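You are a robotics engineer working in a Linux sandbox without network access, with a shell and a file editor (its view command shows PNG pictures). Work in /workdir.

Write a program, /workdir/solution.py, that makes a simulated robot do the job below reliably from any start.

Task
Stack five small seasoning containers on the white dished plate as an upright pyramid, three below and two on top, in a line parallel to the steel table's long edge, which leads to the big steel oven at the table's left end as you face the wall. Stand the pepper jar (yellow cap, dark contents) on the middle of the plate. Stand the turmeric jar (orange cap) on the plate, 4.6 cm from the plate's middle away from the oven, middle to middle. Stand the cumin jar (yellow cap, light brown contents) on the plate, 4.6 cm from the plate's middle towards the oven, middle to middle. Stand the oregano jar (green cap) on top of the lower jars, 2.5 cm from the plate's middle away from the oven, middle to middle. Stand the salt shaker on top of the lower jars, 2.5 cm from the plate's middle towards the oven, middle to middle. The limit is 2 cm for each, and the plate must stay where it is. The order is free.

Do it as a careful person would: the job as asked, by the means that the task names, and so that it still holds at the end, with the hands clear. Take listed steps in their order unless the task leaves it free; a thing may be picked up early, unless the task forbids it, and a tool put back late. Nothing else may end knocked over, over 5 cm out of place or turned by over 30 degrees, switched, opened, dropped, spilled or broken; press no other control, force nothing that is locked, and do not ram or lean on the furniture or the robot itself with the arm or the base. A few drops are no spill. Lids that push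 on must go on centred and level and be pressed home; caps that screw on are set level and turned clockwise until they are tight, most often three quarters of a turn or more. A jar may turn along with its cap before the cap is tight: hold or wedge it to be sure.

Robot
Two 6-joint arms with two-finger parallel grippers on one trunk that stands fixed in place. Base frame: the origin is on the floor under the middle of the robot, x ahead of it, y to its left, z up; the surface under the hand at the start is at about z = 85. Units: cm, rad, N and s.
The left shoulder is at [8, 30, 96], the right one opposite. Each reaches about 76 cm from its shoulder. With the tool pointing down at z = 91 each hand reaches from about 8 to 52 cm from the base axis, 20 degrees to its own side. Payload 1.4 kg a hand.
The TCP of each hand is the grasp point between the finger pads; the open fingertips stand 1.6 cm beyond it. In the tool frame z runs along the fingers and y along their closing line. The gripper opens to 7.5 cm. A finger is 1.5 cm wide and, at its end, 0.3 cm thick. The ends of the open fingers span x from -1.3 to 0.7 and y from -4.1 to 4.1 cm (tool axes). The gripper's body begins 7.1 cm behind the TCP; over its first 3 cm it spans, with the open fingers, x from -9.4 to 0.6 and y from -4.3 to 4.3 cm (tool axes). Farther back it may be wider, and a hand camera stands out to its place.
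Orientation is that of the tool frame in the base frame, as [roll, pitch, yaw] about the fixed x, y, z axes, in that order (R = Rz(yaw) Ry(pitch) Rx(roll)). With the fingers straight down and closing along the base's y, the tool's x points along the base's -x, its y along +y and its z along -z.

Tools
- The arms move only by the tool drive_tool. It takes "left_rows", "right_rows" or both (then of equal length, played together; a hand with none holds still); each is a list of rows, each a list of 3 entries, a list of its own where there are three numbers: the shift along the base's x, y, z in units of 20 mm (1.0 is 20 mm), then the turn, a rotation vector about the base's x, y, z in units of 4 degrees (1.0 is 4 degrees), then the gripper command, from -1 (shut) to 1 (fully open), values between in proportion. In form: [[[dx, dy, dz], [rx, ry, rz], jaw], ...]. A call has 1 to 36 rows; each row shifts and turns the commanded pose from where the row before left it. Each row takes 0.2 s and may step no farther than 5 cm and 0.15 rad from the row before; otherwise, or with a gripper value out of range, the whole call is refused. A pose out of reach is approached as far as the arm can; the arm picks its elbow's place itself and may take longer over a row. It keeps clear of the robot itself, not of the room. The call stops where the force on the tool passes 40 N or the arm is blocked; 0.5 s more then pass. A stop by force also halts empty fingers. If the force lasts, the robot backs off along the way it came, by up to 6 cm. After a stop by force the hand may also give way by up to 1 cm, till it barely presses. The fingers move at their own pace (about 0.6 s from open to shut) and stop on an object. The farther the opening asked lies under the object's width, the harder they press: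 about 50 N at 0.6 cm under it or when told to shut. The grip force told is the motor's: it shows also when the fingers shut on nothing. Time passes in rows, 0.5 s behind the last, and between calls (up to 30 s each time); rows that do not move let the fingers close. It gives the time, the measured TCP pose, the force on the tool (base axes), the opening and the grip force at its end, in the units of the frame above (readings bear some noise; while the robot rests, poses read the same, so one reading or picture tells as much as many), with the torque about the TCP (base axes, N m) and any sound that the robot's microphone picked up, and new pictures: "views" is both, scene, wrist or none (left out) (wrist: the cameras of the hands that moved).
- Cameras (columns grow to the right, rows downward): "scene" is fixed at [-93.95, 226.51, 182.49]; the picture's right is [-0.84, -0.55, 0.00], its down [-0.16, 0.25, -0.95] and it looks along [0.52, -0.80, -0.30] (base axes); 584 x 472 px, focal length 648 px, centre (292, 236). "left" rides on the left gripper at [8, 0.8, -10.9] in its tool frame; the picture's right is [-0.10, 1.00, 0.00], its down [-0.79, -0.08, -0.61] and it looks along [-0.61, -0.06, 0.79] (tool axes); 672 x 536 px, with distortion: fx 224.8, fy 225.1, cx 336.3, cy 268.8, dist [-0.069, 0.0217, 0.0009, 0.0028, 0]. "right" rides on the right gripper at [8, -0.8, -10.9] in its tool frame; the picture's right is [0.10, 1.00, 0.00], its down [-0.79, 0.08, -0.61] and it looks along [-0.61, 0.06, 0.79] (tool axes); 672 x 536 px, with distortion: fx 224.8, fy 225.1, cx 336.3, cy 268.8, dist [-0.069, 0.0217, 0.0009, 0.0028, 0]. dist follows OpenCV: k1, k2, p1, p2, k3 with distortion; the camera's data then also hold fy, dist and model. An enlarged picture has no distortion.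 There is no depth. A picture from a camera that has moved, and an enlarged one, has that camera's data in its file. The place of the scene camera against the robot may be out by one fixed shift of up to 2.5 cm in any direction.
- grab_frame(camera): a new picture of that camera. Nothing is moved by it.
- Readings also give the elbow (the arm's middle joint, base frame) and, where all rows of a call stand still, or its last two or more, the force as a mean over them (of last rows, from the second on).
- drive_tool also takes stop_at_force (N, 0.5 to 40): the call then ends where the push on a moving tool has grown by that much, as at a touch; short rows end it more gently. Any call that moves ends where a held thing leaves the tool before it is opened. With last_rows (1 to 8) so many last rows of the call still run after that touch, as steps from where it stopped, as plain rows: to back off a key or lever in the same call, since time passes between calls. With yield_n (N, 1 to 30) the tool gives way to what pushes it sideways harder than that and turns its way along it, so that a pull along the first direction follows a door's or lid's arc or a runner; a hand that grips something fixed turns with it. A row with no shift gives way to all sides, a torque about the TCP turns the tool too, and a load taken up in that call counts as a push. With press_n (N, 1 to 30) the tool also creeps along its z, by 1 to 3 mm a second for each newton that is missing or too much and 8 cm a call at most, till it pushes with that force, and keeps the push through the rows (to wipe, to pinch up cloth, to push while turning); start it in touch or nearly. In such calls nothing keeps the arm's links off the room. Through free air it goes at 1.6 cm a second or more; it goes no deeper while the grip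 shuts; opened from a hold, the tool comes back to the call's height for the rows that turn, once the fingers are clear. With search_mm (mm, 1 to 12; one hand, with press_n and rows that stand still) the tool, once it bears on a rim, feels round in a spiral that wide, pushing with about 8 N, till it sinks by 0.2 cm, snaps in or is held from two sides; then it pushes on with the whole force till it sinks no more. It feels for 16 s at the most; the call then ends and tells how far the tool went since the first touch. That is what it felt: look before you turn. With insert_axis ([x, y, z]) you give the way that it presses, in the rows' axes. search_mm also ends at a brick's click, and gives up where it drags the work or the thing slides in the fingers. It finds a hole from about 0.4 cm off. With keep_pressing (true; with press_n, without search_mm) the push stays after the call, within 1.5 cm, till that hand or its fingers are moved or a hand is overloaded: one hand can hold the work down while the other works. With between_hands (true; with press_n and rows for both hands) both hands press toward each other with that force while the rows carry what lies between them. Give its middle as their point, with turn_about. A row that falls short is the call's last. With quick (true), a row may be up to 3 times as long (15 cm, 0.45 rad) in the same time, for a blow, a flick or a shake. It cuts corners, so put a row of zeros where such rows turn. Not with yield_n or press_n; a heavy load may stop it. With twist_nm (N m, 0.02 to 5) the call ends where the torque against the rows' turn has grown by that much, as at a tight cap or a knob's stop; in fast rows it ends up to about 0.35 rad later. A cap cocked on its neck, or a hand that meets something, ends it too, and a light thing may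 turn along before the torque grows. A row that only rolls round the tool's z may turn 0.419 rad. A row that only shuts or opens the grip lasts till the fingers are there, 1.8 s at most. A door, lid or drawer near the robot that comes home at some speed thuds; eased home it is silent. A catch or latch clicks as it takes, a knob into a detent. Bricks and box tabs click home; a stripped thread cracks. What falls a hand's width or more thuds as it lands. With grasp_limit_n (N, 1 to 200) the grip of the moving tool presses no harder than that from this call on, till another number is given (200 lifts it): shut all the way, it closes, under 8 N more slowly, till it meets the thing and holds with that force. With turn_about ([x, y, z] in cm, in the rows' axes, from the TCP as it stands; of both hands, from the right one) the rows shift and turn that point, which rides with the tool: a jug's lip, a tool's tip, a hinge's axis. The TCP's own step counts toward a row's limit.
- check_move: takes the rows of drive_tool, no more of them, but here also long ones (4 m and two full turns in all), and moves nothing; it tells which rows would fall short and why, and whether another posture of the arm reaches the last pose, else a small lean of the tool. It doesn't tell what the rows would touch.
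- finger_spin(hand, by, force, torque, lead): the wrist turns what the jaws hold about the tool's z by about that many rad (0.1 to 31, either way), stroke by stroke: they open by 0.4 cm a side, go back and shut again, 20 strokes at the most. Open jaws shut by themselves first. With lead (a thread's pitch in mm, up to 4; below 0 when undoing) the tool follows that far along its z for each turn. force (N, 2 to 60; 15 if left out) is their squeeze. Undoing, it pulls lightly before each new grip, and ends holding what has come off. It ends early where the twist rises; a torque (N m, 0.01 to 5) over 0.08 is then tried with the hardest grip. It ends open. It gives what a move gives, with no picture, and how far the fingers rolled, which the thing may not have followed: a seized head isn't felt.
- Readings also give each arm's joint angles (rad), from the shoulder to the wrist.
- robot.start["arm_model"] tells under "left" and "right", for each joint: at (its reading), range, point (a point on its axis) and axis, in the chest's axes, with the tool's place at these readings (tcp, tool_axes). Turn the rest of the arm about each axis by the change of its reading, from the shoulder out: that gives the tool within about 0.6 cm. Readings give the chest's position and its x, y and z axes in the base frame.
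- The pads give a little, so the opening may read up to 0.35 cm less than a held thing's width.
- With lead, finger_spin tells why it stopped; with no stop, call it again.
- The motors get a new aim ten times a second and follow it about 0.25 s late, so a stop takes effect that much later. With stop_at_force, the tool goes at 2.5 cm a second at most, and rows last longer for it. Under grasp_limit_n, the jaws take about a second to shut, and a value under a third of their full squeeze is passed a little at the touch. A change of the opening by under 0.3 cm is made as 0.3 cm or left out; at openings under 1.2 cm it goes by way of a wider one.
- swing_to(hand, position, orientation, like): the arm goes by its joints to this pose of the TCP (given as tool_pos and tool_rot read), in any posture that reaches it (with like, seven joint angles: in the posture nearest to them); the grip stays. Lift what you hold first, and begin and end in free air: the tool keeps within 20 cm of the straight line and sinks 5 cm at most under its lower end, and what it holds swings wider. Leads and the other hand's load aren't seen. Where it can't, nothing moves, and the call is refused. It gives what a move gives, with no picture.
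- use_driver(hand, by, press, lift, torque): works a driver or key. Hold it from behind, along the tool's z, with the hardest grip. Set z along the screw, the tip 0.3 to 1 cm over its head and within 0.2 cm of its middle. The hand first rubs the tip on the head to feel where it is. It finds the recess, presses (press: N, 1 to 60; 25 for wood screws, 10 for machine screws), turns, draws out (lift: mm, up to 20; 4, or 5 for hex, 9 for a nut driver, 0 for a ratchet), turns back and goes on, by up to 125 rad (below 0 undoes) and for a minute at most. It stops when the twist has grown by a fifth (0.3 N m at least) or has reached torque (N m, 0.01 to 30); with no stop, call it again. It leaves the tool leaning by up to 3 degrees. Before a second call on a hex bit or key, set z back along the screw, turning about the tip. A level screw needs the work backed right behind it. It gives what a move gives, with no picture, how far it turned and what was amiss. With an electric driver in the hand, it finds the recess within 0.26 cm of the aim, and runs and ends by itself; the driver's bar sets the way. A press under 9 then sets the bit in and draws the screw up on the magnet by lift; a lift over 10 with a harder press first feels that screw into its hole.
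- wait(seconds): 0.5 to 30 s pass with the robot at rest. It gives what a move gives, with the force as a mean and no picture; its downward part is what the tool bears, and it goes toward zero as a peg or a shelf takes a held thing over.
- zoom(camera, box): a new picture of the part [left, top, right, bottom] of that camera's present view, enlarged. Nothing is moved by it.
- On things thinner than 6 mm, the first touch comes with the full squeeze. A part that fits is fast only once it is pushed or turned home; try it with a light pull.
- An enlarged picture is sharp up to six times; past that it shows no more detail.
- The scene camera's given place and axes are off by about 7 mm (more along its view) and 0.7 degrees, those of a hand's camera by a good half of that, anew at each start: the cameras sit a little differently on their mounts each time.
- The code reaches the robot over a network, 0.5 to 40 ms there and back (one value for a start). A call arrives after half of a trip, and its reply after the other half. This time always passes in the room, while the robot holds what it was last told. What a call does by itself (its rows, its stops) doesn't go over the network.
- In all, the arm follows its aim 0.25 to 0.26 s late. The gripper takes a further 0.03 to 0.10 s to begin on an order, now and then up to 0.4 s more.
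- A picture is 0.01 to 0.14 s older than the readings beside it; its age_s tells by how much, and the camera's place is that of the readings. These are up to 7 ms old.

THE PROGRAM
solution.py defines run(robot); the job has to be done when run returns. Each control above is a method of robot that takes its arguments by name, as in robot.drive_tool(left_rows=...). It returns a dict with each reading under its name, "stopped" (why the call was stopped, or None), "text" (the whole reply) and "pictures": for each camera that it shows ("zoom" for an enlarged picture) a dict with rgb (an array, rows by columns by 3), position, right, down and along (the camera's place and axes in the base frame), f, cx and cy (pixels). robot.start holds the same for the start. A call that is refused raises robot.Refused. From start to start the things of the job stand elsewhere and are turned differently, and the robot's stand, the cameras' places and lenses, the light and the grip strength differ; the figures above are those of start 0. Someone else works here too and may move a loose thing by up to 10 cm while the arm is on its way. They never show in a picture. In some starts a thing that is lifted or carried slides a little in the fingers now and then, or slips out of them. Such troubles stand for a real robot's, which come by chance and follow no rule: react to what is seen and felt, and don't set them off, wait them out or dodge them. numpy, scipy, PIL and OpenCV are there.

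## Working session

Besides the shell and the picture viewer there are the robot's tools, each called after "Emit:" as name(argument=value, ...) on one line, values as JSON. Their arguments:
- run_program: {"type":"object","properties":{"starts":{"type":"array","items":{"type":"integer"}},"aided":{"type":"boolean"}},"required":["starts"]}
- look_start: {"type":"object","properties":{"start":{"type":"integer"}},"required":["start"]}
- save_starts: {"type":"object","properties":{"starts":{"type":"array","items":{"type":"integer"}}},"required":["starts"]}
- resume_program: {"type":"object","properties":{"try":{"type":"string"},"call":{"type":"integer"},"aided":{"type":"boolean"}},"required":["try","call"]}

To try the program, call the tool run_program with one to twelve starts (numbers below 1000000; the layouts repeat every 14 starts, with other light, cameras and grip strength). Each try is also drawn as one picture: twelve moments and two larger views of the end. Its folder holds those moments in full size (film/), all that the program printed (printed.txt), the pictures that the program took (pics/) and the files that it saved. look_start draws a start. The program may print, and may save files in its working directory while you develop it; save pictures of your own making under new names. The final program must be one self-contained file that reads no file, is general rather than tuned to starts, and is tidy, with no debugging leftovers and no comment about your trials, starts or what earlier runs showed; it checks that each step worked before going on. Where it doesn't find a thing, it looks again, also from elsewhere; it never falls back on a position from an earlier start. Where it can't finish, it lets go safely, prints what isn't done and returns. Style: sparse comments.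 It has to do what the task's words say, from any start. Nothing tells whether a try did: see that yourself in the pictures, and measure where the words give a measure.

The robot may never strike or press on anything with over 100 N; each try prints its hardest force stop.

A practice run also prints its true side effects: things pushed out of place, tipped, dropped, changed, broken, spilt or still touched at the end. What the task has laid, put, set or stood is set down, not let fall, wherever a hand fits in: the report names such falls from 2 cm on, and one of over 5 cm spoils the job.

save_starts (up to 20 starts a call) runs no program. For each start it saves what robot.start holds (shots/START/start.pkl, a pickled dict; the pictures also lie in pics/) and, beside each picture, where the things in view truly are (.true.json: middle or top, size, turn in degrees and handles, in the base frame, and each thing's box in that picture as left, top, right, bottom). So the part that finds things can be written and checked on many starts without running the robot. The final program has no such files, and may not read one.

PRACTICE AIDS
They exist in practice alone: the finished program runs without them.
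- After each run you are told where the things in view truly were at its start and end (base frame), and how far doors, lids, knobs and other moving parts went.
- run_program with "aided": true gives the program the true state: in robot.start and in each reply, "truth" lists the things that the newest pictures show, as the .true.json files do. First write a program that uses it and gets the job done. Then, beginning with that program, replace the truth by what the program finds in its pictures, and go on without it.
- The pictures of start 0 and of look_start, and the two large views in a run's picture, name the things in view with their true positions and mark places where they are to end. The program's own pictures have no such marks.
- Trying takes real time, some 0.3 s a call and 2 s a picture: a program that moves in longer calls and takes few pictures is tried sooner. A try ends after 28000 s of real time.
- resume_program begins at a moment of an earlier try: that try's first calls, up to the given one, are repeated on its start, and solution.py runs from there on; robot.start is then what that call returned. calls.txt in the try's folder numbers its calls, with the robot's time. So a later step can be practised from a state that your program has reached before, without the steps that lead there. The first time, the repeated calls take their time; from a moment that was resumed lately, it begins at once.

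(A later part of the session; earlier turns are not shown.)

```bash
            if (ahead.all() or thing is self.plate) and (view.inside(view.project(points)) & ahead).any():
                found.append(thing)
        return found

    def label(self, thing, part):
        return 2 * self.things.index(thing) + part + 1

    def draw(self, view, things):
        """A picture of which part of which thing should show where, and each label's distance."""
        shapes = []
        for thing in things:
            if thing is not self.plate:
                foot, frame = thing.frame(view)
                distance = np.linalg.norm(np.cross(foot - view.pos, frame[2])) if frame[2, 2] > 0.7 else \
                    np.linalg.norm(foot + frame[2] * thing.height / 2 - view.pos)
                distance = 0.2 if thing.holder is view.arm else distance
                shapes.append((distance, self.label(thing, 0), foot + thing.body @ frame))
                shapes.append((distance - 0.01, self.label(thing, 1), foot + thing.cap @ frame))
        for arm in self.arms:
            for cloud in arm.solids():
                cloud = cloud[view.depth(cloud) > 0.5]
                if len(cloud) > 3:
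                    distance = 0.5 if arm is view.arm else np.linalg.norm(cloud - view.pos, axis=1).min() - 1.0
                    shapes.append((distance, self.HAND_LABEL, cloud))
        labels = np.zeros(view.rgb.shape[:2], np.uint8)
        distances = np.full(labels.shape, 1e3, np.float32)
        for distance, label, cloud in sorted(shapes, key=lambda shape: -shape[0]):
            polygon = np.int32(view.polygon(cloud) * 4)
            cv2.fillConvexPoly(labels, polygon, label, shift=2)
            cv2.fillConvexPoly(distances, polygon, float(distance), shift=2)
        return labels, distances

    def slopes(self, view, thing, points, normals):
        """Derivatives by the state of the points' places in the picture along the normals."""
        pixels = view.project(points)
        pull = np.stack([((view.project(points + 0.01 * step) - pixels) * normals).sum(1) for step in np.eye(3)], 1) / 0.01
        return np.c_[pull, np.cross(points, pull)] @ (thing.twists() - view.arm.twists())

    def solve(self, prior, slopes, errors, weights):
        """One Gauss-Newton step from the prior state; returns the covariance after it."""
        information = slopes.T @ (slopes * weights[:, None])
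        cov = np.linalg.solve(np.eye(len(prior)) + self.cov @ information, self.cov)
        self.state = prior + cov @ slopes.T @ (weights * (errors + slopes @ (self.state - prior)))
        return (cov + cov.T) / 2

    def cap_spot(self, view, thing):
        """The cap's middle, its pixel and its area in the picture."""
        foot, frame = thing.frame(view)
        polygon = view.polygon(foot + thing.cap @ frame)
        moments = cv2.moments(polygon)
        area = max(moments['m00'], 1e-6)
        return foot + frame[2] * thing.cap_height, np.array([moments['m10'], moments['m01']]) / area, area

    def match_caps(self, view, things, blobs):
        """Pair each coloured cap with the nearest patch that its uncertainty allows."""
        options = []
        for thing in things:
            if thing.colour:
                middle, pixel, area = self.cap_spot(view, thing)
                slopes = self.slopes(view, thing, np.array([middle, middle]), np.eye(2))
                spread = slopes @ self.cov @ slopes.T + np.eye(2) * (1.0 + 0.03 * area)
                for number, (centre, size) in enumerate(blobs[thing.colour]):
                    miss = (centre - pixel) @ np.linalg.solve(spread, centre - pixel)
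                    if miss < 14 and 0.15 < size / area < 3.0:
                        options.append((miss + 6 * np.log(size / area) ** 2, thing, number))
        pairs, taken = {}, set()
        for _, thing, number in sorted(options, key=lambda option: option[0]):
            if thing not in pairs and (thing.colour, number) not in taken:
                pairs[thing] = blobs[thing.colour][number]
                taken.add((thing.colour, number))
        return pairs

    def fit_caps(self, view, prior, pairs):
        cov = self.cov
        for step in range(4 if pairs else 0):
            slopes, errors, weights = [], [], []
            for thing, (centre, size) in pairs.items():
                middle, pixel, area = self.cap_spot(view, thing)
                noise = 1.0 + np.sqrt(area) * (0.05 + 0.5 * min(abs(1 - size / area), 1.0))
                slopes.append(self.slopes(view, thing, np.array([middle, middle]), np.eye(2)))
                errors.append(centre - pixel)
                weights.append(np.ones(2) / (noise ** 2 + (step > 0) * (errors[-1] @ errors[-1]) / 2))
            cov = self.solve(prior, *map(np.concatenate, (slopes, errors, weights)))
            view.arm.aim(view)
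        return cov

    def find_edges(self, view, things, cov):
        """For each outline: its thing, part, slopes, offsets to the edges, noise, and which were found."""
        labels, distances = self.draw(view, things)
        found = []
        for thing in things:
            for points, normals, tint, error, part in thing.outlines(view):
                pixels = view.project(points)
                scale = view.focal[0] / np.maximum(view.depth(points), 1.0)
                margin = (1.5 + 0.1 * scale)[:, None] * normals
                inner, outer = view.pick(labels, pixels - margin), view.pick(labels, pixels + 1.5 * margin)
                own = self.label(thing, part)
                if thing is self.plate:
                    clear = (inner == 0) & (outer == 0)
                else:
                    behind = view.pick(distances, pixels + 1.5 * margin) > view.pick(distances, pixels - margin) - 0.02
                    alike = [self.label(other, k) for other in things for k in (0, 1)
                             if other is not thing and tint in ('yellow', 'orange') and other.colour in ('yellow', 'orange')]
                    clear = (inner == own) & behind & ~np.isin(outer, alike + [own + 1] * (part == 0))
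                clear &= view.inside(pixels, 5) & (view.depth(points) > 2.0)
                if clear.sum() < 3:
                    continue
                points, normals, pixels, scale = points[clear], normals[clear], pixels[clear], scale[clear]
                slopes = self.slopes(view, thing, points, normals)
                slopes[:, self.bloom] = bool(tint)
                doubt = np.sqrt(np.maximum(np.einsum('ij,jk,ik->i', slopes, cov, slopes), 0))
                noise = np.hypot(0.25, error * scale * (4 if thing is self.timer else 1))
                reach = np.clip(3 * np.hypot(doubt, noise), 2.0, np.maximum(0.9 * scale, 4.0))
                offsets, contrast = view.edges(pixels, normals, reach, tint)
                good = contrast > max(3.0 if tint else 5.0, 0.3 * np.percentile(contrast, 80) * bool(tint))
                offsets = offsets - self.state[self.bloom] * bool(tint)
                found.append((thing, part, tint, slopes, offsets, noise, doubt, good))
        return found

    def fit_edges(self, view, prior, things, cov, rounds):
        for _ in range(rounds):
            found = self.find_edges(view, things, cov)
            if not found:
                return cov, found
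            slopes, offsets, noise, doubt, good = (np.concatenate([row[k] for row in found]) for k in range(3, 8))
            # Neighbouring points of one outline err alike, so each outline counts as a few points.
            shared = np.concatenate([np.full(len(row[7]), max(row[7].sum() / 10, 1.0)) for row in found])
            start, errors, tolerance = self.state.copy(), offsets, np.hypot(noise, doubt)
            for _ in range(4):
                weights = good / (1 + (errors / (1.5 * tolerance)) ** 2) ** 2 / (noise ** 2 + 0.3 * (tolerance - noise) ** 2) / shared
                self.state = start
                cov = self.solve(prior, slopes, offsets, weights)
                errors = offsets - slopes @ (self.state - start)
                tolerance = noise + 0.5 * (tolerance - noise)
            view.arm.aim(view)
        return cov, self.find_edges(view, things, cov)

    @staticmethod
    def judge(found):
        """For each thing that should show: the share of its main outline that does."""
        shares = {}
        for thing, part, tint, _, offsets, noise, _, good in found:
            if tint and (tint == thing.colour or not thing.colour) and len(good) >= 10:
                shares[thing] = np.mean(good & (abs(offsets) < 0.4 + 2.5 * noise))
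        return shares

    def observe(self, view):
        """Update from one picture. Returns how well each thing that should show was seen (0 to 1)."""
        view.arm.read = view.read
        for arm in self.arms:
            arm.refresh_play()
        self.forget(self.bloom, 0.0)
        self.cov[self.bloom, self.bloom] = 0.2 ** 2
        view.arm.aim(view)
        view.found = {colour: view.blobs(colour) for colour in HUES}
        prior, things = self.state.copy(), self.in_view(view)
        doubted = {}
        while True:
            cov = self.fit_caps(view, prior, self.match_caps(view, things, view.found))
            cov, found = self.fit_edges(view, prior, things, cov, 4)
            shares = self.judge(found)
            failed = {thing: share for thing, share in shares.items() if share < 0.4}
            if not failed:
                break
            doubted.update(failed)
            things = [thing for thing in things if thing not in failed]
            self.state = prior.copy()
            view.arm.aim(view)
        self.cov = cov
        for thing in shares:
            thing.misses = 0
        for thing in doubted:
            thing.misses += 1
        return {**shares, **doubted}

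    def discover(self, view):
        """Stand lost or unknown capped things on unexplained patches of their colour."""
        added = []
        view.arm.aim(view)
        explained = [self.cap_spot(view, thing) + (thing.colour,) for thing in self.in_view(view) if not thing.misses]
        for thing in self.things:
            if not thing.colour or thing.holder or (thing.known and not thing.misses):
                continue
            for centre, size in view.blobs(thing.colour):
                ray = view.rays(centre)[0]
                if ray[2] > -0.05 or any(np.linalg.norm(centre - pixel) < 1.1 * np.sqrt(area) and colour == thing.colour
                                         for _, pixel, area, colour in explained):
                    continue
                foot = view.pos + ray * (TABLE + thing.cap_height - view.pos[2]) / ray[2] - UP * thing.cap_height
                area = cv2.contourArea(view.polygon(foot + thing.cap))
                if on_table(foot, 8.0) and 0.45 < size / area < 1.9:
                    thing.put(foot, spread=(5.0, 5.0, 0.02))
                    explained.append(self.cap_spot(view, thing) + (thing.colour,))
                    added.append(thing)
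                    break
        return added

    def sweep(self, thing, views):
        """Search the table for a white thing. Returns the best foot and its score."""
        feet = np.stack(np.meshgrid(np.arange(32, 92, 0.5), np.arange(-75, 75, 0.5), [TABLE]), -1).reshape(-1, 3)
        total, seen = np.zeros(len(feet)), np.zeros(len(feet))
        groups = thing.probe_groups == np.unique(thing.probe_groups)[:, None]
        for view in views:
            others = [other for other in self.in_view(view) if other is not thing]
            hidden = cv2.dilate(self.draw(view, others)[0], np.ones((3, 3), np.uint8)) > 0
            white = np.log(view.soft.min(2) + 15)
            frames = frame_facing(UP, view.pos - feet)
            inner, outer = (view.project(feet[:, None] + probe @ frames) for probe in (thing.probe_in, thing.probe_out))
            clear = view.inside(inner) & view.inside(outer) & ~view.pick(hidden, inner) & ~view.pick(hidden, outer)
            step = np.clip(view.pick(white, inner) - view.pick(white, outer), -0.2, 0.5) * 2
            counts = clear @ groups.T.astype(float)
            means = np.where(counts > 0, (step * clear) @ groups.T / np.maximum(counts, 1), 1.0)
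            weight = clear.mean(1) ** 2
            total += weight * (means.min(1) + (step * clear).sum(1) / np.maximum(clear.sum(1), 1)) / 2
            seen += weight
        score = total / (seen + 0.5)
        for other in self.known():
            if other is not thing and not other.misses and self.plate not in (other, thing):
                score[np.linalg.norm(feet - other.foot, axis=1) < other.radius + thing.radius - 0.7] = 0
        return feet[score.argmax()], score.max()


def on_table(foot, slack=0.0):
    return 32 - slack < foot[0] < 92 + slack and abs(foot[1]) < 75 + slack
E
cat > dev/dbg.py <<'E'
import sys, pickle, json, time
sys.path.insert(0,'/workdir/dev')
from mont import mont
def load(parts='abc'):
    import glob
    g={}
    src=''.join(open(f).read() for f in sorted(glob.glob('/workdir/src/[%s]_*.py'%parts)))
    open('/tmp/_src.py','w').write(src)
    exec(compile(src,'/tmp/_src.py','exec'),g); return g
globals().update(load('abcdefg'))
np.set_printoptions(precision=2, suppress=True, linewidth=170)
def truth_of(start):
    th = {}
    for c in ['scene', 'left', 'right']:
        for t in json.load(open(f'/workdir/shots/{start%14}/pics/000_{c}.true.json'))['things']:
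            if 'centre' in t: th[(t['name'], tuple(t['centre']))] = t
    return list(th.values())
def overlay(W,view,k=2,crop=None,gamma=0.7):
    im=cv2.resize((255*np.clip(view.rgb/255,0,1)**gamma).astype(np.uint8),None,fx=k,fy=k,interpolation=cv2.INTER_CUBIC)
    for t in W.in_view(view):
        for pts,n,*_ in t.outlines(view):
            for u in view.project(pts): cv2.circle(im,tuple(np.int32(((u+.5)*k-.5)*4)),4,(255,0,255) if not t.misses else (0,255,255),-1,cv2.LINE_AA,2)
    if crop: im=im[crop[1]*k:crop[3]*k,crop[0]*k:crop[2]*k]
    return im
def err(W,truth):
    out=[]
    for t in W.things:
        if not t.known: out.append(t.name[:3]+' ?'); continue
        nm={'salt':'salt shaker','plate':'side plate','timer':'kitchen timer'}.get(t.name,'spice jar')
        c=[np.array(x['centre'][:2])-t.foot[:2] for x in truth if x['name']==nm]
        out.append(t.name[:3]+(' %5.2f %5.2f'%tuple(-min(c,key=np.linalg.norm)) if c else ' -'))
    return ' | '.join(out)
E
cat > dev/t11.py <<'E'
import sys; sys.path.insert(0,'/workdir/dev')
from dbg import *
for s in (2,6,13):
    D=pickle.load(open(f'runs/004_start{s}/log.pkl','rb')); W=World(D['start']); T=truth_of(s)
    L=[e for e in D['log'] if e['tag'] in('survey','view')]
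    arms={a.hand:a for a in W.arms}
    for h,a in arms.items():
        vs=[a.view_of(D['start']['pictures'][h])]+[a.view_of(e['reply']['pictures'][h]) for e in L if e['cam']==h][:2]
        t0=time.time(); a.camera_shift=find_camera_shift(vs,a.mount); print(a.camera_shift,time.time()-t0)
    order=[0,1,2,19,3,20,4,21,5,22,6,23]; views=[]; ims=[]
    for n,i in enumerate(order):
        e=L[i]; a=arms[e['cam']]
        for b in W.arms: b.note(e['last'])
        v=a.view_of(e['reply']['pictures'][a.hand]); t0=time.time(); a.read=v.read
        if n: r=W.observe(v)
        if W.discover(v): r=W.observe(v)
        views.append(v)
        if n==3:
            for t in (W.plate,W.salt):
                f,sc=W.sweep(t,views); print(t.name,f,sc); t.put(f,spread=(.7,.7,.02))
        print(i,a.hand[0],err(W,T),{t.name[:3]:round(float(x),1) for t,x in r.items()}.values(),round(time.time()-t0,2))
        ims.append(overlay(W,v,2,(100,0,570,300)))
    mont(ims[4:10],f'/tmp/a{s}.png',2,1)
E
python3 dev/t11.py | sed 's/dict_values//'
```

```text
[-0.16  0.39  0.41] 0.11249613761901855
[ 0.66 -0.37 -0.12] 0.10734677314758301
0 l pep  1.43  0.21 | cum  2.72 -1.14 | tur  4.23 -2.98 | ore ? | sal ? | tim  3.55 -0.35 | pla ? ([1.0, 1.0, 1.0, 1.0]) 0.1
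1 r pep  2.53 -1.36 | cum  1.60 -1.29 | tur  1.43 -1.36 | ore ? | sal ? | tim  3.00 -1.12 | pla ? ([1.0, 0.9, 1.0, 1.0]) 0.24
2 l pep -0.02  0.24 | cum  0.25 -0.36 | tur  0.44 -0.29 | ore  0.72 -0.37 | sal ? | tim  0.69 -0.02 | pla ? ([1.0, 1.0, 0.8, 1.0, 1.0]) 0.29
plate [50.  7. 85.] 0.4284172964998859
salt [60.5 32.  85. ] 0.5615937385534376
19 r pep -0.26  0.36 | cum -0.15 -0.22 | tur  0.00 -0.19 | ore  0.21 -0.15 | sal  0.50  0.30 | tim  0.26  0.11 | pla -0.20 -0.30 ([1.0, 1.0, 1.0, 0.7, 0.9]) 1.23
3 l pep -0.09  0.11 | cum -0.11 -0.33 | tur -0.01 -0.33 | ore  0.27 -0.38 | sal  0.50  0.30 | tim  0.33 -0.15 | pla -0.01 -0.07 ([1.0, 1.0, 0.8, 1.0, 1.0, 1.0]) 0.13
20 r pep -0.11  0.09 | cum -0.16 -0.30 | tur -0.08 -0.31 | ore  0.20 -0.38 | sal  0.06  0.07 | tim  0.26 -0.16 | pla -0.04 -0.08 ([1.0, 1.0, 0.9, 0.7, 0.8, 0.9, 0.7]) 0.14
4 l pep -0.21  0.03 | cum -0.19 -0.29 | tur -0.08 -0.28 | ore  0.12 -0.34 | sal -0.09  0.01 | tim  0.15 -0.15 | pla -0.15 -0.12 ([1.0, 1.0, 1.0, 0.9, 0.9, 1.0, 1.0]) 0.15
21 r pep -0.24 -0.03 | cum -0.31 -0.32 | tur -0.25 -0.32 | ore  0.00 -0.42 | sal -0.09 -0.06 | tim  0.05 -0.24 | pla -0.22 -0.14 ([1.0, 1.0, 0.9, 0.8, 1.0, 1.0, 1.0]) 0.15
5 l pep -0.40  0.03 | cum -0.37 -0.27 | tur -0.28 -0.25 | ore -0.09 -0.31 | sal -0.26  0.04 | tim -0.08 -0.12 | pla -0.34 -0.10 ([1.0, 1.0, 1.0, 0.9, 0.7, 1.0, 1.0]) 0.16
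22 r pep -0.37  0.10 | cum -0.29 -0.21 | tur -0.17 -0.18 | ore -0.04 -0.21 | sal -0.28  0.09 | tim -0.04 -0.02 | pla -0.29 -0.04 ([1.0, 0.9, 0.8, 1.0]) 0.09
6 l pep -0.39  0.13 | cum -0.30 -0.18 | tur -0.18 -0.15 | ore -0.05 -0.17 | sal -0.31  0.12 | tim -0.06  0.02 | pla -0.30 -0.02 ([1.0, 1.0, 1.0, 0.9, 1.0, 1.0]) 0.12
23 r pep -0.38  0.16 | cum -0.24 -0.16 | tur -0.12 -0.11 | ore -0.02 -0.11 | sal -0.31  0.15 | tim -0.04  0.08 | pla -0.27  0.01 ([1.0, 1.0, 1.0, 0.8, 0.9, 1.0, 1.0]) 0.16
[-0.6   0.22  0.26] 0.10709905624389648
[-0.26  0.13  0.19] 0.1078042984008789
0 l pep  0.42 -0.08 | cum -0.03 -0.20 | tur  0.27 -1.12 | ore  0.37 -1.09 | sal ? | tim ? | pla ? ([0.9, 1.0, 0.8, 0.9]) 0.12
1 r pep  0.10 -0.17 | cum -0.23 -0.09 | tur -0.16 -0.33 | ore -0.17 -0.30 | sal ? | tim ? | pla ? ([1.0, 1.0, 1.0, 1.0]) 0.12
2 l pep  0.07 -0.25 | cum -0.51 -0.24 | tur -0.52 -0.60 | ore -0.48 -0.57 | sal ? | tim - | pla ? ([0.9, 1.0, 0.9, 1.0]) 0.19
plate [56.5  1.  85. ] 0.7688028274043914
salt [58. 26. 85.] 0.7230417514747044
19 r pep -0.67 -0.51 | cum -1.13 -0.39 | tur -1.17 -0.65 | ore -1.14 -0.64 | sal  0.80 -0.50 | tim - | pla -0.10 -0.50 ([0.9, 1.0, 0.9, 0.9, 1.0]) 1.2
3 l pep -0.52 -0.37 | cum -0.87 -0.26 | tur -0.88 -0.47 | ore -0.89 -0.45 | sal  0.39 -0.72 | tim - | pla -0.62 -0.36 ([0.9, 1.0, 1.0, 1.0, 1.0, 1.0]) 0.15
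20 r pep -0.47 -0.35 | cum -0.74 -0.24 | tur -0.71 -0.41 | ore -0.74 -0.40 | sal  0.42 -0.68 | tim - | pla -0.54 -0.33 ([1.0, 1.0, 1.0, 1.0, 1.0, 1.0, 0.0]) 0.29
4 l pep -0.56 -0.31 | cum -0.76 -0.22 | tur -0.73 -0.37 | ore -0.77 -0.35 | sal  0.32 -0.63 | tim - | pla -0.61 -0.27 ([0.9, 1.0, 1.0, 1.0, 1.0]) 0.11
21 r pep -0.59 -0.39 | cum -0.84 -0.29 | tur -0.83 -0.45 | ore -0.86 -0.43 | sal  0.28 -0.70 | tim - | pla -0.65 -0.35 ([0.9, 1.0, 0.9, 1.0, 1.0]) 0.11
5 l pep -0.59 -0.35 | cum -0.86 -0.25 | tur -0.85 -0.41 | ore -0.88 -0.40 | sal  0.29 -0.66 | tim - | pla -0.65 -0.31 ([1.0, 0.9, 0.9, 1.0, 1.0]) 0.12
22 r pep -0.58 -0.29 | cum -0.88 -0.19 | tur -0.88 -0.37 | ore -0.90 -0.35 | sal  0.30 -0.61 | tim - | pla -0.65 -0.26 ([0.8, 1.0, 1.0, 0.2]) 0.13
6 l pep -0.59 -0.27 | cum -0.88 -0.16 | tur -0.88 -0.34 | ore -0.91 -0.32 | sal  0.28 -0.59 | tim - | pla -0.66 -0.24 ([0.9, 1.0, 1.0, 1.0]) 0.09
23 r pep -0.59 -0.29 | cum -0.90 -0.18 | tur -0.90 -0.35 | ore -0.93 -0.33 | sal  0.27 -0.62 | tim - | pla -0.66 -0.26 ([1.0, 1.0, 1.0, 1.0, 1.0]) 0.12
[0.19 0.22 0.12] 0.11669063568115234
[0.75 0.19 0.11] 0.1095423698425293
0 l pep  1.06 -0.73 | cum  0.12 -0.58 | tur  0.37 -1.75 | ore  0.15 -1.39 | sal ? | tim  1.60 -1.66 | pla ? ([1.0, 1.0, 0.9, 0.8, 1.0]) 0.13
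1 r pep  0.57 -0.13 | cum  0.57  0.11 | tur  0.46  0.02 | ore  0.63  0.20 | sal ? | tim  0.94 -0.15 | pla ? ([1.0, 1.0, 0.7, 0.9, 0.8]) 0.13
2 l pep  0.83 -0.32 | cum  0.40 -0.04 | tur  0.17 -0.28 | ore  0.26 -0.08 | sal ? | tim  0.96 -0.56 | pla ? ([0.9, 0.9, 0.8, 1.0]) 0.11
plate [51.  13.5 85. ] 0.8605326876513317
salt [48.  31.5 85. ] 0.8571428571428571
19 r pep  0.70  0.05 | cum  0.83  0.19 | tur  0.72  0.15 | ore  0.89  0.27 | sal  0.70 -0.40 | tim  1.10  0.03 | pla  0.90 -0.00 ([1.0, 1.0, 0.8, 0.8, 0.8]) 1.17
3 l pep  0.49  0.06 | cum  0.74  0.19 | tur  0.68  0.17 | ore  0.84  0.28 | sal  0.67 -0.02 | tim  0.98  0.09 | pla  0.72  0.01 ([1.0, 1.0, 0.8, 0.8, 0.9, 1.0, 1.0]) 0.15
20 r pep  0.50  0.21 | cum  0.84  0.32 | tur  0.80  0.33 | ore  0.97  0.42 | sal  0.69  0.11 | tim  1.03  0.28 | pla  0.76  0.15 ([1.0, 1.0, 1.0, 0.9, 0.9, 1.0]) 0.12
4 l pep  0.43  0.30 | cum  0.85  0.38 | tur  0.86  0.40 | ore  1.03  0.49 | sal  0.62  0.16 | tim  1.03  0.40 | pla  0.72  0.22 ([1.0, 1.0, 0.9, 0.9, 1.0, 1.0]) 0.13
21 r pep  0.46  0.32 | cum  0.87  0.40 | tur  0.86  0.43 | ore  1.03  0.52 | sal  0.65  0.19 | tim  1.04  0.42 | pla  0.74  0.24 ([1.0, 1.0, 0.8, 0.9, 0.9, 0.8, 1.0]) 0.15
5 l pep  0.49  0.29 | cum  0.87  0.38 | tur  0.87  0.40 | ore  1.03  0.49 | sal  0.69  0.18 | tim  1.06  0.39 | pla  0.77  0.24 ([1.0, 0.9, 0.8, 1.0, 1.0]) 0.11
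22 r pep  0.48  0.28 | cum  0.87  0.37 | tur  0.88  0.39 | ore  1.03  0.47 | sal  0.68  0.17 | tim  1.06  0.39 | pla  0.77  0.23 ([1.0, 1.0, 0.8, 0.9, 0.8, 0.9, 1.0]) 0.15
6 l pep  0.51  0.27 | cum  0.89  0.36 | tur  0.90  0.38 | ore  1.05  0.46 | sal  0.71  0.17 | tim  1.09  0.38 | pla  0.80  0.23 ([1.0, 1.0, 0.9, 0.9, 0.9, 1.0, 1.0]) 0.16
23 r pep  0.48  0.25 | cum  0.87  0.35 | tur  0.88  0.37 | ore  1.03  0.45 | sal  0.69  0.16 | tim  1.05  0.37 | pla  0.78  0.21 ([1.0, 0.8, 0.9, 1.0]) 0.08
```

```bash
cd /workdir && ls -la . src dev runs && cat src/a_geometry.py
```

```text
.:
total 48
drwxr-xr-x  8 agent agent 4096 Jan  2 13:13 .
drwxr-xr-x 22 root  root  4096 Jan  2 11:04 ..
drwxr-xr-x  2 agent agent 4096 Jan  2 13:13 dev
-rw-r--r--  1 agent agent  501 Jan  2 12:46 k0.py
drwxr-xr-x  2 agent agent 4096 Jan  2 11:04 pics
drwxr-xr-x  7 agent agent 4096 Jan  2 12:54 runs
drwxr-xr-x 36 agent agent 4096 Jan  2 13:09 shots
-rw-r--r--  1 agent agent  639 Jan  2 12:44 show_truth.py
-rw-r--r--  1 agent agent 4789 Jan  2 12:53 solution.py
drwxr-xr-x  2 agent agent 4096 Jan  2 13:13 src
drwxr-xr-x  3 agent agent 4096 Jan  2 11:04 start0

dev:
total 76
drwxr-xr-x 2 agent agent 4096 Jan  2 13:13 .
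drwxr-xr-x 8 agent agent 4096 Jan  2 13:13 ..
-rw-r--r-- 1 agent agent 1575 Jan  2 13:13 dbg.py
-rw-r--r-- 1 agent agent 2056 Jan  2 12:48 elib.py
-rw-r--r-- 1 agent agent 1793 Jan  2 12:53 kin.py
-rw-r--r-- 1 agent agent  601 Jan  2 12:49 mont.py
-rw-r--r-- 1 agent agent  704 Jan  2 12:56 t1.py
-rw-r--r-- 1 agent agent  921 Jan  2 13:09 t10.py
-rw-r--r-- 1 agent agent 1230 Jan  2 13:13 t11.py
-rw-r--r-- 1 agent agent 1142 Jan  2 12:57 t2.py
-rw-r--r-- 1 agent agent 2366 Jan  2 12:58 t3.py
-rw-r--r-- 1 agent agent 1810 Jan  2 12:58 t4.py
-rw-r--r-- 1 agent agent  886 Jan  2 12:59 t5.py
-rw-r--r-- 1 agent agent 1386 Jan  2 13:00 t6.py
-rw-r--r-- 1 agent agent  898 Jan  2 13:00 t7.py
-rw-r--r-- 1 agent agent 3117 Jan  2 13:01 t8.py
-rw-r--r-- 1 agent agent 1285 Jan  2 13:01 t9.py
-rw-r--r-- 1 agent agent 4244 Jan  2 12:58 v0.py

runs:
total 28
drwxr-xr-x 7 agent agent 4096 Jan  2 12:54 .
drwxr-xr-x 8 agent agent 4096 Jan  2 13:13 ..
drwxr-xr-x 3 agent agent 4096 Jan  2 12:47 002_start10
drwxr-xr-x 4 agent agent 4096 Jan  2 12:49 003_start10
drwxr-xr-x 4 agent agent 4096 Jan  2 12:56 004_start13
drwxr-xr-x 4 agent agent 4096 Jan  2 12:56 004_start2
drwxr-xr-x 4 agent agent 4096 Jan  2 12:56 004_start6

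src:
total 52
drwxr-xr-x 2 agent agent  4096 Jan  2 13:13 .
drwxr-xr-x 8 agent agent  4096 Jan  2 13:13 ..
-rw-r--r-- 1 agent agent  4174 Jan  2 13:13 a_geometry.py
-rw-r--r-- 1 agent agent 13484 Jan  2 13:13 b_vision.py
-rw-r--r-- 1 agent agent 18695 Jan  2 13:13 c_world.py
"""Stack five seasoning containers on the plate as a pyramid.

The hand cameras fit outline models of the things; one Kalman filter holds the
things' places and the arms' calibration. Units: cm, and rad inside.
A stance is [x, y, z, pitch, heading] of a level gripper, its angles in degrees.
"""
import itertools

import cv2
import numpy as np
from scipy.spatial.transform import Rotation

TABLE = 85.0
UP = np.array([0.0, 0.0, 1.0])
SIDE = {'left': 1, 'right': -1}

UPPER_ARM, FOREARM, WRIST = 26.39, 25.22, 7.37
ELBOW_ZERO = 0.24
HAND = np.array([4.3, 0.0, 16.7])
JOINT_LOW = np.array([-2.5, -1.53, 0.0, -1.53, -1.53, -2.05])
JOINT_HIGH = np.array([2.5, 2.05, 2.8, 1.53, 1.53, 2.05])
OPEN = 7.5

# One finger's outline as the hand camera sees it: tool x, distance from the pad, tool z.
FINGER = np.array([
    (0.78, 1.88, -4.22), (0.77, 1.10, -2.32), (0.74, 0.69, -1.25), (0.69, 0.47, 0.22),
    (0.61, 0.25, 1.83), (0.45, 0.0, 1.60), (-0.43, 0.0, 1.68), (-1.35, -0.04, 0.49),
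    (-2.74, 0.03, -1.09), (-4.48, 0.17, -3.01)])


def unit(v):
    return v / np.maximum(np.linalg.norm(v, axis=-1, keepdims=True), 1e-9)


def turn(rotvec):
    return Rotation.from_rotvec(rotvec).as_matrix()


def turn_between(start, end):
    return Rotation.from_matrix(end @ np.swapaxes(start, -1, -2)).as_rotvec()


def about(axis, angle):
    """Rotation matrices about base axis number `axis`."""
    i, j = (axis + 1) % 3, (axis + 2) % 3
    m = np.zeros(np.shape(angle) + (3, 3))
    m[..., axis, axis] = 1
    m[..., i, i] = m[..., j, j] = np.cos(angle)
    m[..., j, i] = np.sin(angle)
    m[..., i, j] = -np.sin(angle)
    return m


def pose_of(stance):
    stance = np.asarray(stance, float)
    pitch, heading = np.radians(stance[..., 3]), np.radians(stance[..., 4])
    return stance[..., :3], about(2, heading) @ about(1, np.pi - pitch)


def stance_of(pos, rot):
    heading = np.arctan2(-rot[0, 1], rot[1, 1])
    pitch = np.arctan2(-rot[2, 0], -rot[2, 2])
    return np.r_[pos, np.degrees([pitch, heading])]


def forward(hand, q):
    """Tool position and axes, and a point and an axis for each joint."""
    base = np.array([6.0, 30.0 * SIDE[hand], 96.0])
    plane = about(2, q[..., 0])
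    upper = plane @ about(1, q[..., 1])
    fore = upper @ about(1, q[..., 2])
    link = fore @ about(1, q[..., 3] + ELBOW_ZERO)
    rot = link @ about(0, -q[..., 4]) @ about(2, q[..., 5])
    shoulder = base + 2.0 * plane[..., 0]
    elbow = shoulder + UPPER_ARM * upper[..., 2]
    knuckle = elbow + FOREARM * fore[..., 2]
    wrist = knuckle + WRIST * link[..., 2]
    points = [base, shoulder, elbow, knuckle, wrist, wrist]
    axes = [UP, plane[..., 1], plane[..., 1], plane[..., 1], -link[..., 0], rot[..., 2]]
    return wrist + rot @ HAND, rot, points, axes


def inverse(hand, pos, rot):
    """Joint angles for a tool pose, and the reach that is left over."""
    wrist = pos - rot @ HAND - [6.0, 30.0 * SIDE[hand], 96.0]
    swing = np.arctan2(wrist[..., 1], wrist[..., 0])
    local = about(2, -swing) @ rot
    yaw = np.arcsin(np.clip(local[..., 1, 2], -1, 1))
    lean = np.arctan2(local[..., 0, 2], local[..., 2, 2]) % (2 * np.pi)
    roll = np.arctan2(local[..., 1, 0], local[..., 1, 1])
    out = np.hypot(wrist[..., 0], wrist[..., 1]) - 2.0 - WRIST * np.sin(lean)
    high = wrist[..., 2] - WRIST * np.cos(lean)
    span = np.hypot(out, high)
    cosine = (span ** 2 - UPPER_ARM ** 2 - FOREARM ** 2) / (2 * UPPER_ARM * FOREARM)
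    bend = np.arccos(np.clip(cosine, -1, 1))
    lift = np.arctan2(out, high) - np.arctan2(FOREARM * np.sin(bend), UPPER_ARM + FOREARM * np.cos(bend))
    q = np.stack([swing, lift, bend, lean - lift - bend - ELBOW_ZERO, yaw, roll], -1)
    return q, UPPER_ARM + FOREARM - span


def frame_facing(axis, toward):
    """Rows: the direction across `axis` nearest to `toward`, sideways, and `axis`."""
    side = unit(np.cross(axis, toward + 1e-6))
    return np.stack([np.cross(side, axis), side, axis + 0 * side], -2)


def rings(profile, angles):
    return np.array([(r * np.cos(a), r * np.sin(a), z) for r, z in profile for a in angles])


def angle_between(a, b):
    return np.degrees(np.arccos(np.clip(unit(a) @ unit(b), -1, 1)))
```

```bash
cd /workdir && cat src/b_vision.py
```

```text
# Profiles are (radius, height above the foot).
JAR_CAP = [(1.90, 8.5), (1.95, 8.6), (1.95, 10.1), (1.88, 10.25), (1.75, 10.3)]
JAR_BODY = [(1.90, 0.03), (2.07, 0.17), (2.14, 0.5), (2.14, 7.0), (1.85, 8.5)]
JAR_LABEL = (1.0, 5.7)
SALT_CAP = [(1.63, 6.65), (1.63, 7.7), (1.45, 8.1), (0.6, 8.7)]
SALT_BODY = [(2.1, 0.0), (1.85, 5.5), (1.55, 6.65)]
SALT_FILL = [(1.83, 0.4), (1.67, 5.0)]
TIMER_CAP = [(3.05, 4.9), (2.9, 5.6), (2.0, 6.1)]
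TIMER_BODY = [(3.1, 0.0), (3.1, 4.9)]
PLATE_RIM = (10.0, 2.0)
PLATE_FLOOR = 0.9

CIRCLE = np.linspace(0, 2 * np.pi, 48, endpoint=False)
HUES = {'yellow': (40, 62, 0.55), 'orange': (14, 29, 0.55), 'green': (105, 155, 0.33), 'red': (-14, 8, 0.5)}
TINTS = {'yellow': (0.5, 0.5, -1.0), 'orange': (1.0, -0.5, -0.5), 'green': (-1.2, 1.8, -0.6),
         'red': (1.0, -0.5, -0.5), 'white': (0.2, 0.3, 0.5)}


class View:
    """A hand camera's picture; pos and rot are the present estimate of its true pose."""

    def __init__(self, picture, gains):
        self.rgb = picture['rgb'].astype(np.float32) * gains
        self.soft = cv2.GaussianBlur(self.rgb, (0, 0), 0.7)
        self.hsv = cv2.cvtColor(self.soft / 255, cv2.COLOR_RGB2HSV)
        self.hsv[..., 0] = (self.hsv[..., 0] + 30) % 360 - 30
        self.size = np.array(self.rgb.shape[1::-1])
        self.focal = np.array([picture['f'], picture.get('fy', picture['f'])])
        self.centre = np.array([picture['cx'], picture['cy']]) - 0.5
        self.dist = np.array(picture.get('dist', np.zeros(5)), float)
        self.pos = np.array(picture['position'], float)
        self.rot = Rotation.from_matrix(np.transpose([picture[k] for k in ('right', 'down', 'along')])).as_matrix()

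    def depth(self, points):
        return (points - self.pos) @ self.rot[:, 2]

    def project(self, points):
        local = (points - self.pos) @ self.rot
        depth = np.maximum(local[..., 2], 0.3)
        x, y = np.clip(local[..., 0] / depth, -3, 3), np.clip(local[..., 1] / depth, -3, 3)
        k1, k2, p1, p2, k3 = self.dist
        r = x * x + y * y
        gain = 1 + r * (k1 + r * (k2 + r * k3))
        bent = np.stack([x * gain + 2 * p1 * x * y + p2 * (r + 2 * x * x),
                         y * gain + 2 * p2 * x * y + p1 * (r + 2 * y * y)], -1)
        return bent * self.focal + self.centre

    def rays(self, pixels):
        flat = ((np.reshape(pixels, (-1, 1, 2)) - self.centre) / self.focal).astype(np.float64)
        flat = cv2.undistortPointsIter(flat, np.eye(3), self.dist, None, None, (3, 30, 1e-7))[:, 0]
        return unit(np.c_[flat, np.ones(len(flat))] @ self.rot.T)

    def inside(self, pixels, border=3):
        return ((pixels > border) & (pixels < self.size - 1 - border)).all(-1)

    def pick(self, image, pixels):
        """Nearest-pixel lookup."""
        index = np.clip(np.rint(pixels).astype(int), 0, self.size - 1)
        return image[index[..., 1], index[..., 0]]

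    def coloured(self, colour):
        low, high, saturation = HUES[colour]
        hue = self.hsv[..., 0]
        return (hue > low) & (hue < high) & (self.hsv[..., 1] > saturation) & (self.hsv[..., 2] > 0.12)

    def blobs(self, colour):
        """Centres and areas of the patches of one cap colour, largest first."""
        mask = cv2.morphologyEx(self.coloured(colour).astype(np.uint8), cv2.MORPH_OPEN, np.ones((3, 3), np.uint8))
        count, labels, stats, centres = cv2.connectedComponentsWithStats(mask)
        found = []
        for i in range(1, count):
            left, top, width, height, area = stats[i]
            if area < 25:
                continue
            box = np.s_[top:top + height, left:left + width]
            value = np.median(self.hsv[box][labels[box] == i, 2])
            if value > (0.15 if colour == 'green' else 0.27):
                found.append((centres[i], area))
        return sorted(found, key=lambda blob: -blob[1])

    def polygon(self, points):
        return cv2.convexHull(self.project(points).astype(np.float32))[:, 0]

    def silhouette(self, points, count):
        """Evenly spread points of a convex cloud's outline, and their outward normals in the picture."""
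        local = (points - self.pos) @ self.rot
        flat = (local[:, :2] / np.maximum(local[:, 2:], 0.3)).astype(np.float32)
        hull = cv2.convexHull(flat, returnPoints=False)[:, 0]
        hull = np.r_[hull, hull[0]]
        way = np.r_[0, np.cumsum(np.linalg.norm(np.diff(flat[hull], axis=0), axis=1))]
        at = (np.arange(count)[:, None] + [0.5, 0.2, 0.8]) / count * way[-1]
        spots = np.stack([np.interp(at, way, points[hull, k]) for k in range(3)], -1)
        pixels = self.project(spots)
        return spots[:, 0], self.normals(pixels[:, 2] - pixels[:, 1], pixels[:, 0] - pixels[:, 0].mean(0))

    def curve(self, points, outward):
        """Normals in the picture of a curve, on the side of the directions `outward`."""
        pixels = self.project(points)
        return self.normals(np.gradient(pixels, axis=0), self.project(points + 0.1 * outward) - pixels)

    @staticmethod
    def normals(tangents, outward):
        normals = unit(np.c_[tangents[:, 1], -tangents[:, 0]])
        return normals * np.where((normals * outward).sum(1) < 0, -1, 1)[:, None]

    def edges(self, pixels, normals, reach, tint):
        """Offsets along the normals to the best edges within reach, and their contrast."""
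        steps = np.arange(-np.ceil(reach.max()) - 1, np.ceil(reach.max()) + 1.1, 0.5)
        lines = pixels[:, None] + steps[:, None] * normals[:, None]
        colours = 0
        for slide in (-1.0, 0.0, 1.0):
            grid = (lines + slide * normals[:, None, ::-1] * [1, -1]).astype(np.float32)
            colours += cv2.remap(self.soft, grid, None, cv2.INTER_LINEAR, borderMode=cv2.BORDER_REPLICATE) / 3
        drop = colours[:, :-2] - colours[:, 2:]
        drop = drop @ TINTS[tint] if tint else np.linalg.norm(drop, axis=-1) / np.sqrt(3)
        steps = steps[1:-1]
        nearness = np.exp(-0.7 * (steps / reach[:, None]) ** 2) * (abs(steps) <= reach[:, None])
        peak = (drop >= np.roll(drop, 1, 1)) & (drop >= np.roll(drop, -1, 1))
        score = (drop * nearness * peak)[:, 1:-1]
        best, row = score.argmax(1) + 1, np.arange(len(pixels))
        before, top, after = drop[row, best - 1], drop[row, best], drop[row, best + 1]
        offsets = steps[best] + 0.25 * (before - after) / np.minimum(before - 2 * top + after, -1e-3)
        return offsets, top * (score.max(1) > 0)


def finger_points(width, side):
    return FINGER * [1, side, 1] + [0, side * width / 2, 0]


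def find_camera_shift(views, mount):
    """How far the camera sits from its nominal place, from the outline of the open fingers."""
    view = views[0]
    view.pos, view.rot = mount
    share = np.array([0.125, 0.375, 0.625, 0.875])[:, None, None]
    corners = [finger_points(OPEN, side) for side in (-1, 1)]
    points = np.concatenate([(c[:-1] + share * np.diff(c, axis=0)).reshape(-1, 3) for c in corners])
    along = np.concatenate([np.tile(np.diff(c, axis=0), (len(share), 1)) for c in corners])
    tangents = unit(view.project(points + 0.01 * along) - view.project(points))
    slopes = []
    for other in views:
        grey = cv2.GaussianBlur(np.log(other.rgb.mean(2) + 12), (0, 0), 0.9)
        slopes.append(np.dstack([cv2.Sobel(grey, -1, 1, 0), cv2.Sobel(grey, -1, 0, 1)]))
    shift = np.zeros(3)
    for spans, steps in (((1.0, 1.0, 2.0), (0.08, 0.08, 0.2)), ((0.1, 0.1, 0.24), (0.02, 0.02, 0.04))):
        ranges = [np.arange(-span, span + 1e-6, step) for span, step in zip(spans, steps)]
        shifts = shift + np.stack(np.meshgrid(*ranges), -1).reshape(-1, 3) @ view.rot.T
        pixels = view.project(points - shifts[:, None]).astype(np.float32)
        score = 0
        for slope in slopes:
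            gx, gy = np.moveaxis(cv2.remap(slope, pixels, None, cv2.INTER_LINEAR), -1, 0)
            across = abs(gx * tangents[:, 1] - gy * tangents[:, 0])
            lengthwise = abs(gx * tangents[:, 0] + gy * tangents[:, 1])
            score = score + np.sqrt(np.maximum(across - lengthwise, 0)).mean(1)
        shift = shifts[score.argmax()]
    return shift


class Thing:
    """A body of revolution. Its state is its foot and a tilt, in the base frame or its holder's."""

    def __init__(self, world, name, colour, body, cap):
        self.world, self.name, self.colour = world, name, colour
        self.index = world.reserve(6)
        self.body, self.cap = rings(body, CIRCLE), rings(cap, CIRCLE)
        self.radius = max(r for r, _ in body + cap)
        self.height = cap[-1][1]
        self.cap_height = (cap[0][1] + cap[-1][1]) / 2
        self.rest_axis = UP
        self.holder = None
        self.known = False
        self.misses = 0

    def local(self):
        state = self.world.state[self.index]
        return state[:3], turn(state[3:]) @ self.rest_axis

    def pose(self):
        foot, axis = self.local()
        if self.holder:
            pos, rot = self.holder.pose()
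            return pos + rot @ foot, rot @ axis
        return foot.copy(), axis

    @property
    def foot(self):
        return self.pose()[0]

    def put(self, foot, axis=UP, spread=(3.0, 3.0, 0.02), tilt=0.1, holder=None):
        """Start the estimate anew; spread in cm and tilt in degrees are its uncertainty."""
        self.holder, self.known, self.misses = holder, True, 0
        if holder:
            pos, rot = holder.pose()
            foot, axis = (foot - pos) @ rot, axis @ rot
        self.rest_axis = np.array(axis, float)
        self.world.forget(self.index, np.r_[foot, 0, 0, 0])
        self.loosen(spread, tilt)

    def loosen(self, spread, tilt=0.0):
        """Add uncertainty; the tilt is about the cap for a held thing, else about the foot."""
        axis = self.rest_axis
        across = np.eye(3) - np.outer(axis, axis)
        lever = np.cross(np.eye(3), -axis * self.cap_height * bool(self.holder)).T
        swing = np.r_[lever @ across, across] * np.radians(tilt)
        self.world.cov[self.index, self.index] += swing @ swing.T + np.diag(np.r_[np.ones(3) * spread, 0, 0, 0] ** 2)

    def twists(self):
        """How each entry of the state moves this thing: rows are shift at the origin, then turn."""
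        twists = self.holder.twists() if self.holder else np.zeros((6, len(self.world.state)))
        rot = self.holder.pose()[1] if self.holder else np.eye(3)
        twists[:, self.index] = np.block([[rot, np.cross(self.foot, rot.T).T], [np.zeros((3, 3)), rot]])
        return twists

    def frame(self, view):
        foot, axis = self.pose()
        return foot, frame_facing(axis, view.pos - foot)

    def outlines(self, view):
        """Edges to look for: points, normals, tint, model error in cm, part (0 body, 1 cap)."""
        foot, frame = self.frame(view)
        points, normals = view.silhouette(foot + self.cap @ frame, 40)
        local = (points - foot) @ frame.T
        keep = (local[:, 0] > -0.3) | (local[:, 2] > self.cap[0, 2] + 0.2)
        return [(points[keep], normals[keep], self.colour, 0.02 if self.colour in HUES else 0.08, 1)]


class Jar(Thing):
    grip_height, grip_width = 9.4, 3.9

    def __init__(self, world, name, colour):
        super().__init__(world, name, colour, JAR_BODY, JAR_CAP)

    def outlines(self, view):
        foot, frame = self.frame(view)
        points, normals = view.silhouette(foot + self.body @ frame, 44)
        keep = (points - foot) @ frame[2] < 6.6
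        parts = super().outlines(view) + [(points[keep], normals[keep], None, 0.07, 0)]
        for height, outward in zip(JAR_LABEL, (-frame[2], frame[2])):
            points = foot + rings([(2.15, height)], np.linspace(-1.05, 1.05, 9)) @ frame
            parts.append((points, view.curve(points, outward), 'white', 0.04, 0))
        return parts

    def contents(self, view):
        """Brightness and saturation of the contents, sampled above the label."""
        foot, frame = self.frame(view)
        points = foot + rings([(2.0, 6.2), (2.0, 6.5)], np.linspace(-0.8, 0.8, 7)) @ frame
        return view.project(points)


class Shaker(Thing):
    grip_height, grip_width = 7.1, 3.3

    def __init__(self, world):
        super().__init__(world, 'salt', None, SALT_BODY, SALT_CAP)
        self.fill = rings(SALT_FILL, CIRCLE)
        sides = [np.pi / 2, -np.pi / 2]
        heights = (1.0, 2.0, 3.3, 4.3)
        front = (-0.6, -0.2, 0.2, 0.6)
        self.probe_in = np.r_[rings([(1.3, z) for z in heights], sides), rings([(1.8, 1.0)], front)]
        self.probe_out = np.r_[rings([(2.3, z) for z in heights], sides), rings([(2.2, 0.0)], front)]
        self.probe_groups = np.r_[[0, 1] * len(heights), [2] * len(front)]

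    def outlines(self, view):
        foot, frame = self.frame(view)
        return super().outlines(view) + [(*view.silhouette(foot + self.fill @ frame, 44), 'white', 0.04, 0)]


class Plate(Thing):
    def __init__(self, world):
        super().__init__(world, 'plate', None, [(6.0, 0.0), PLATE_RIM], [PLATE_RIM])
        radius, height = PLATE_RIM
        self.probe_in = rings([(radius - 0.7, height)], CIRCLE[::2])
        self.probe_out = rings([(radius + 0.7, height)], CIRCLE[::2])
        self.probe_groups = np.arange(24) // 6

    def outlines(self, view):
        foot, frame = self.frame(view)
        points = foot + rings([PLATE_RIM], np.linspace(0, 2 * np.pi, 96, endpoint=False)) @ frame
        return [(points, view.curve(points, unit(points - points.mean(0))), 'white', 0.05, 1)]
```

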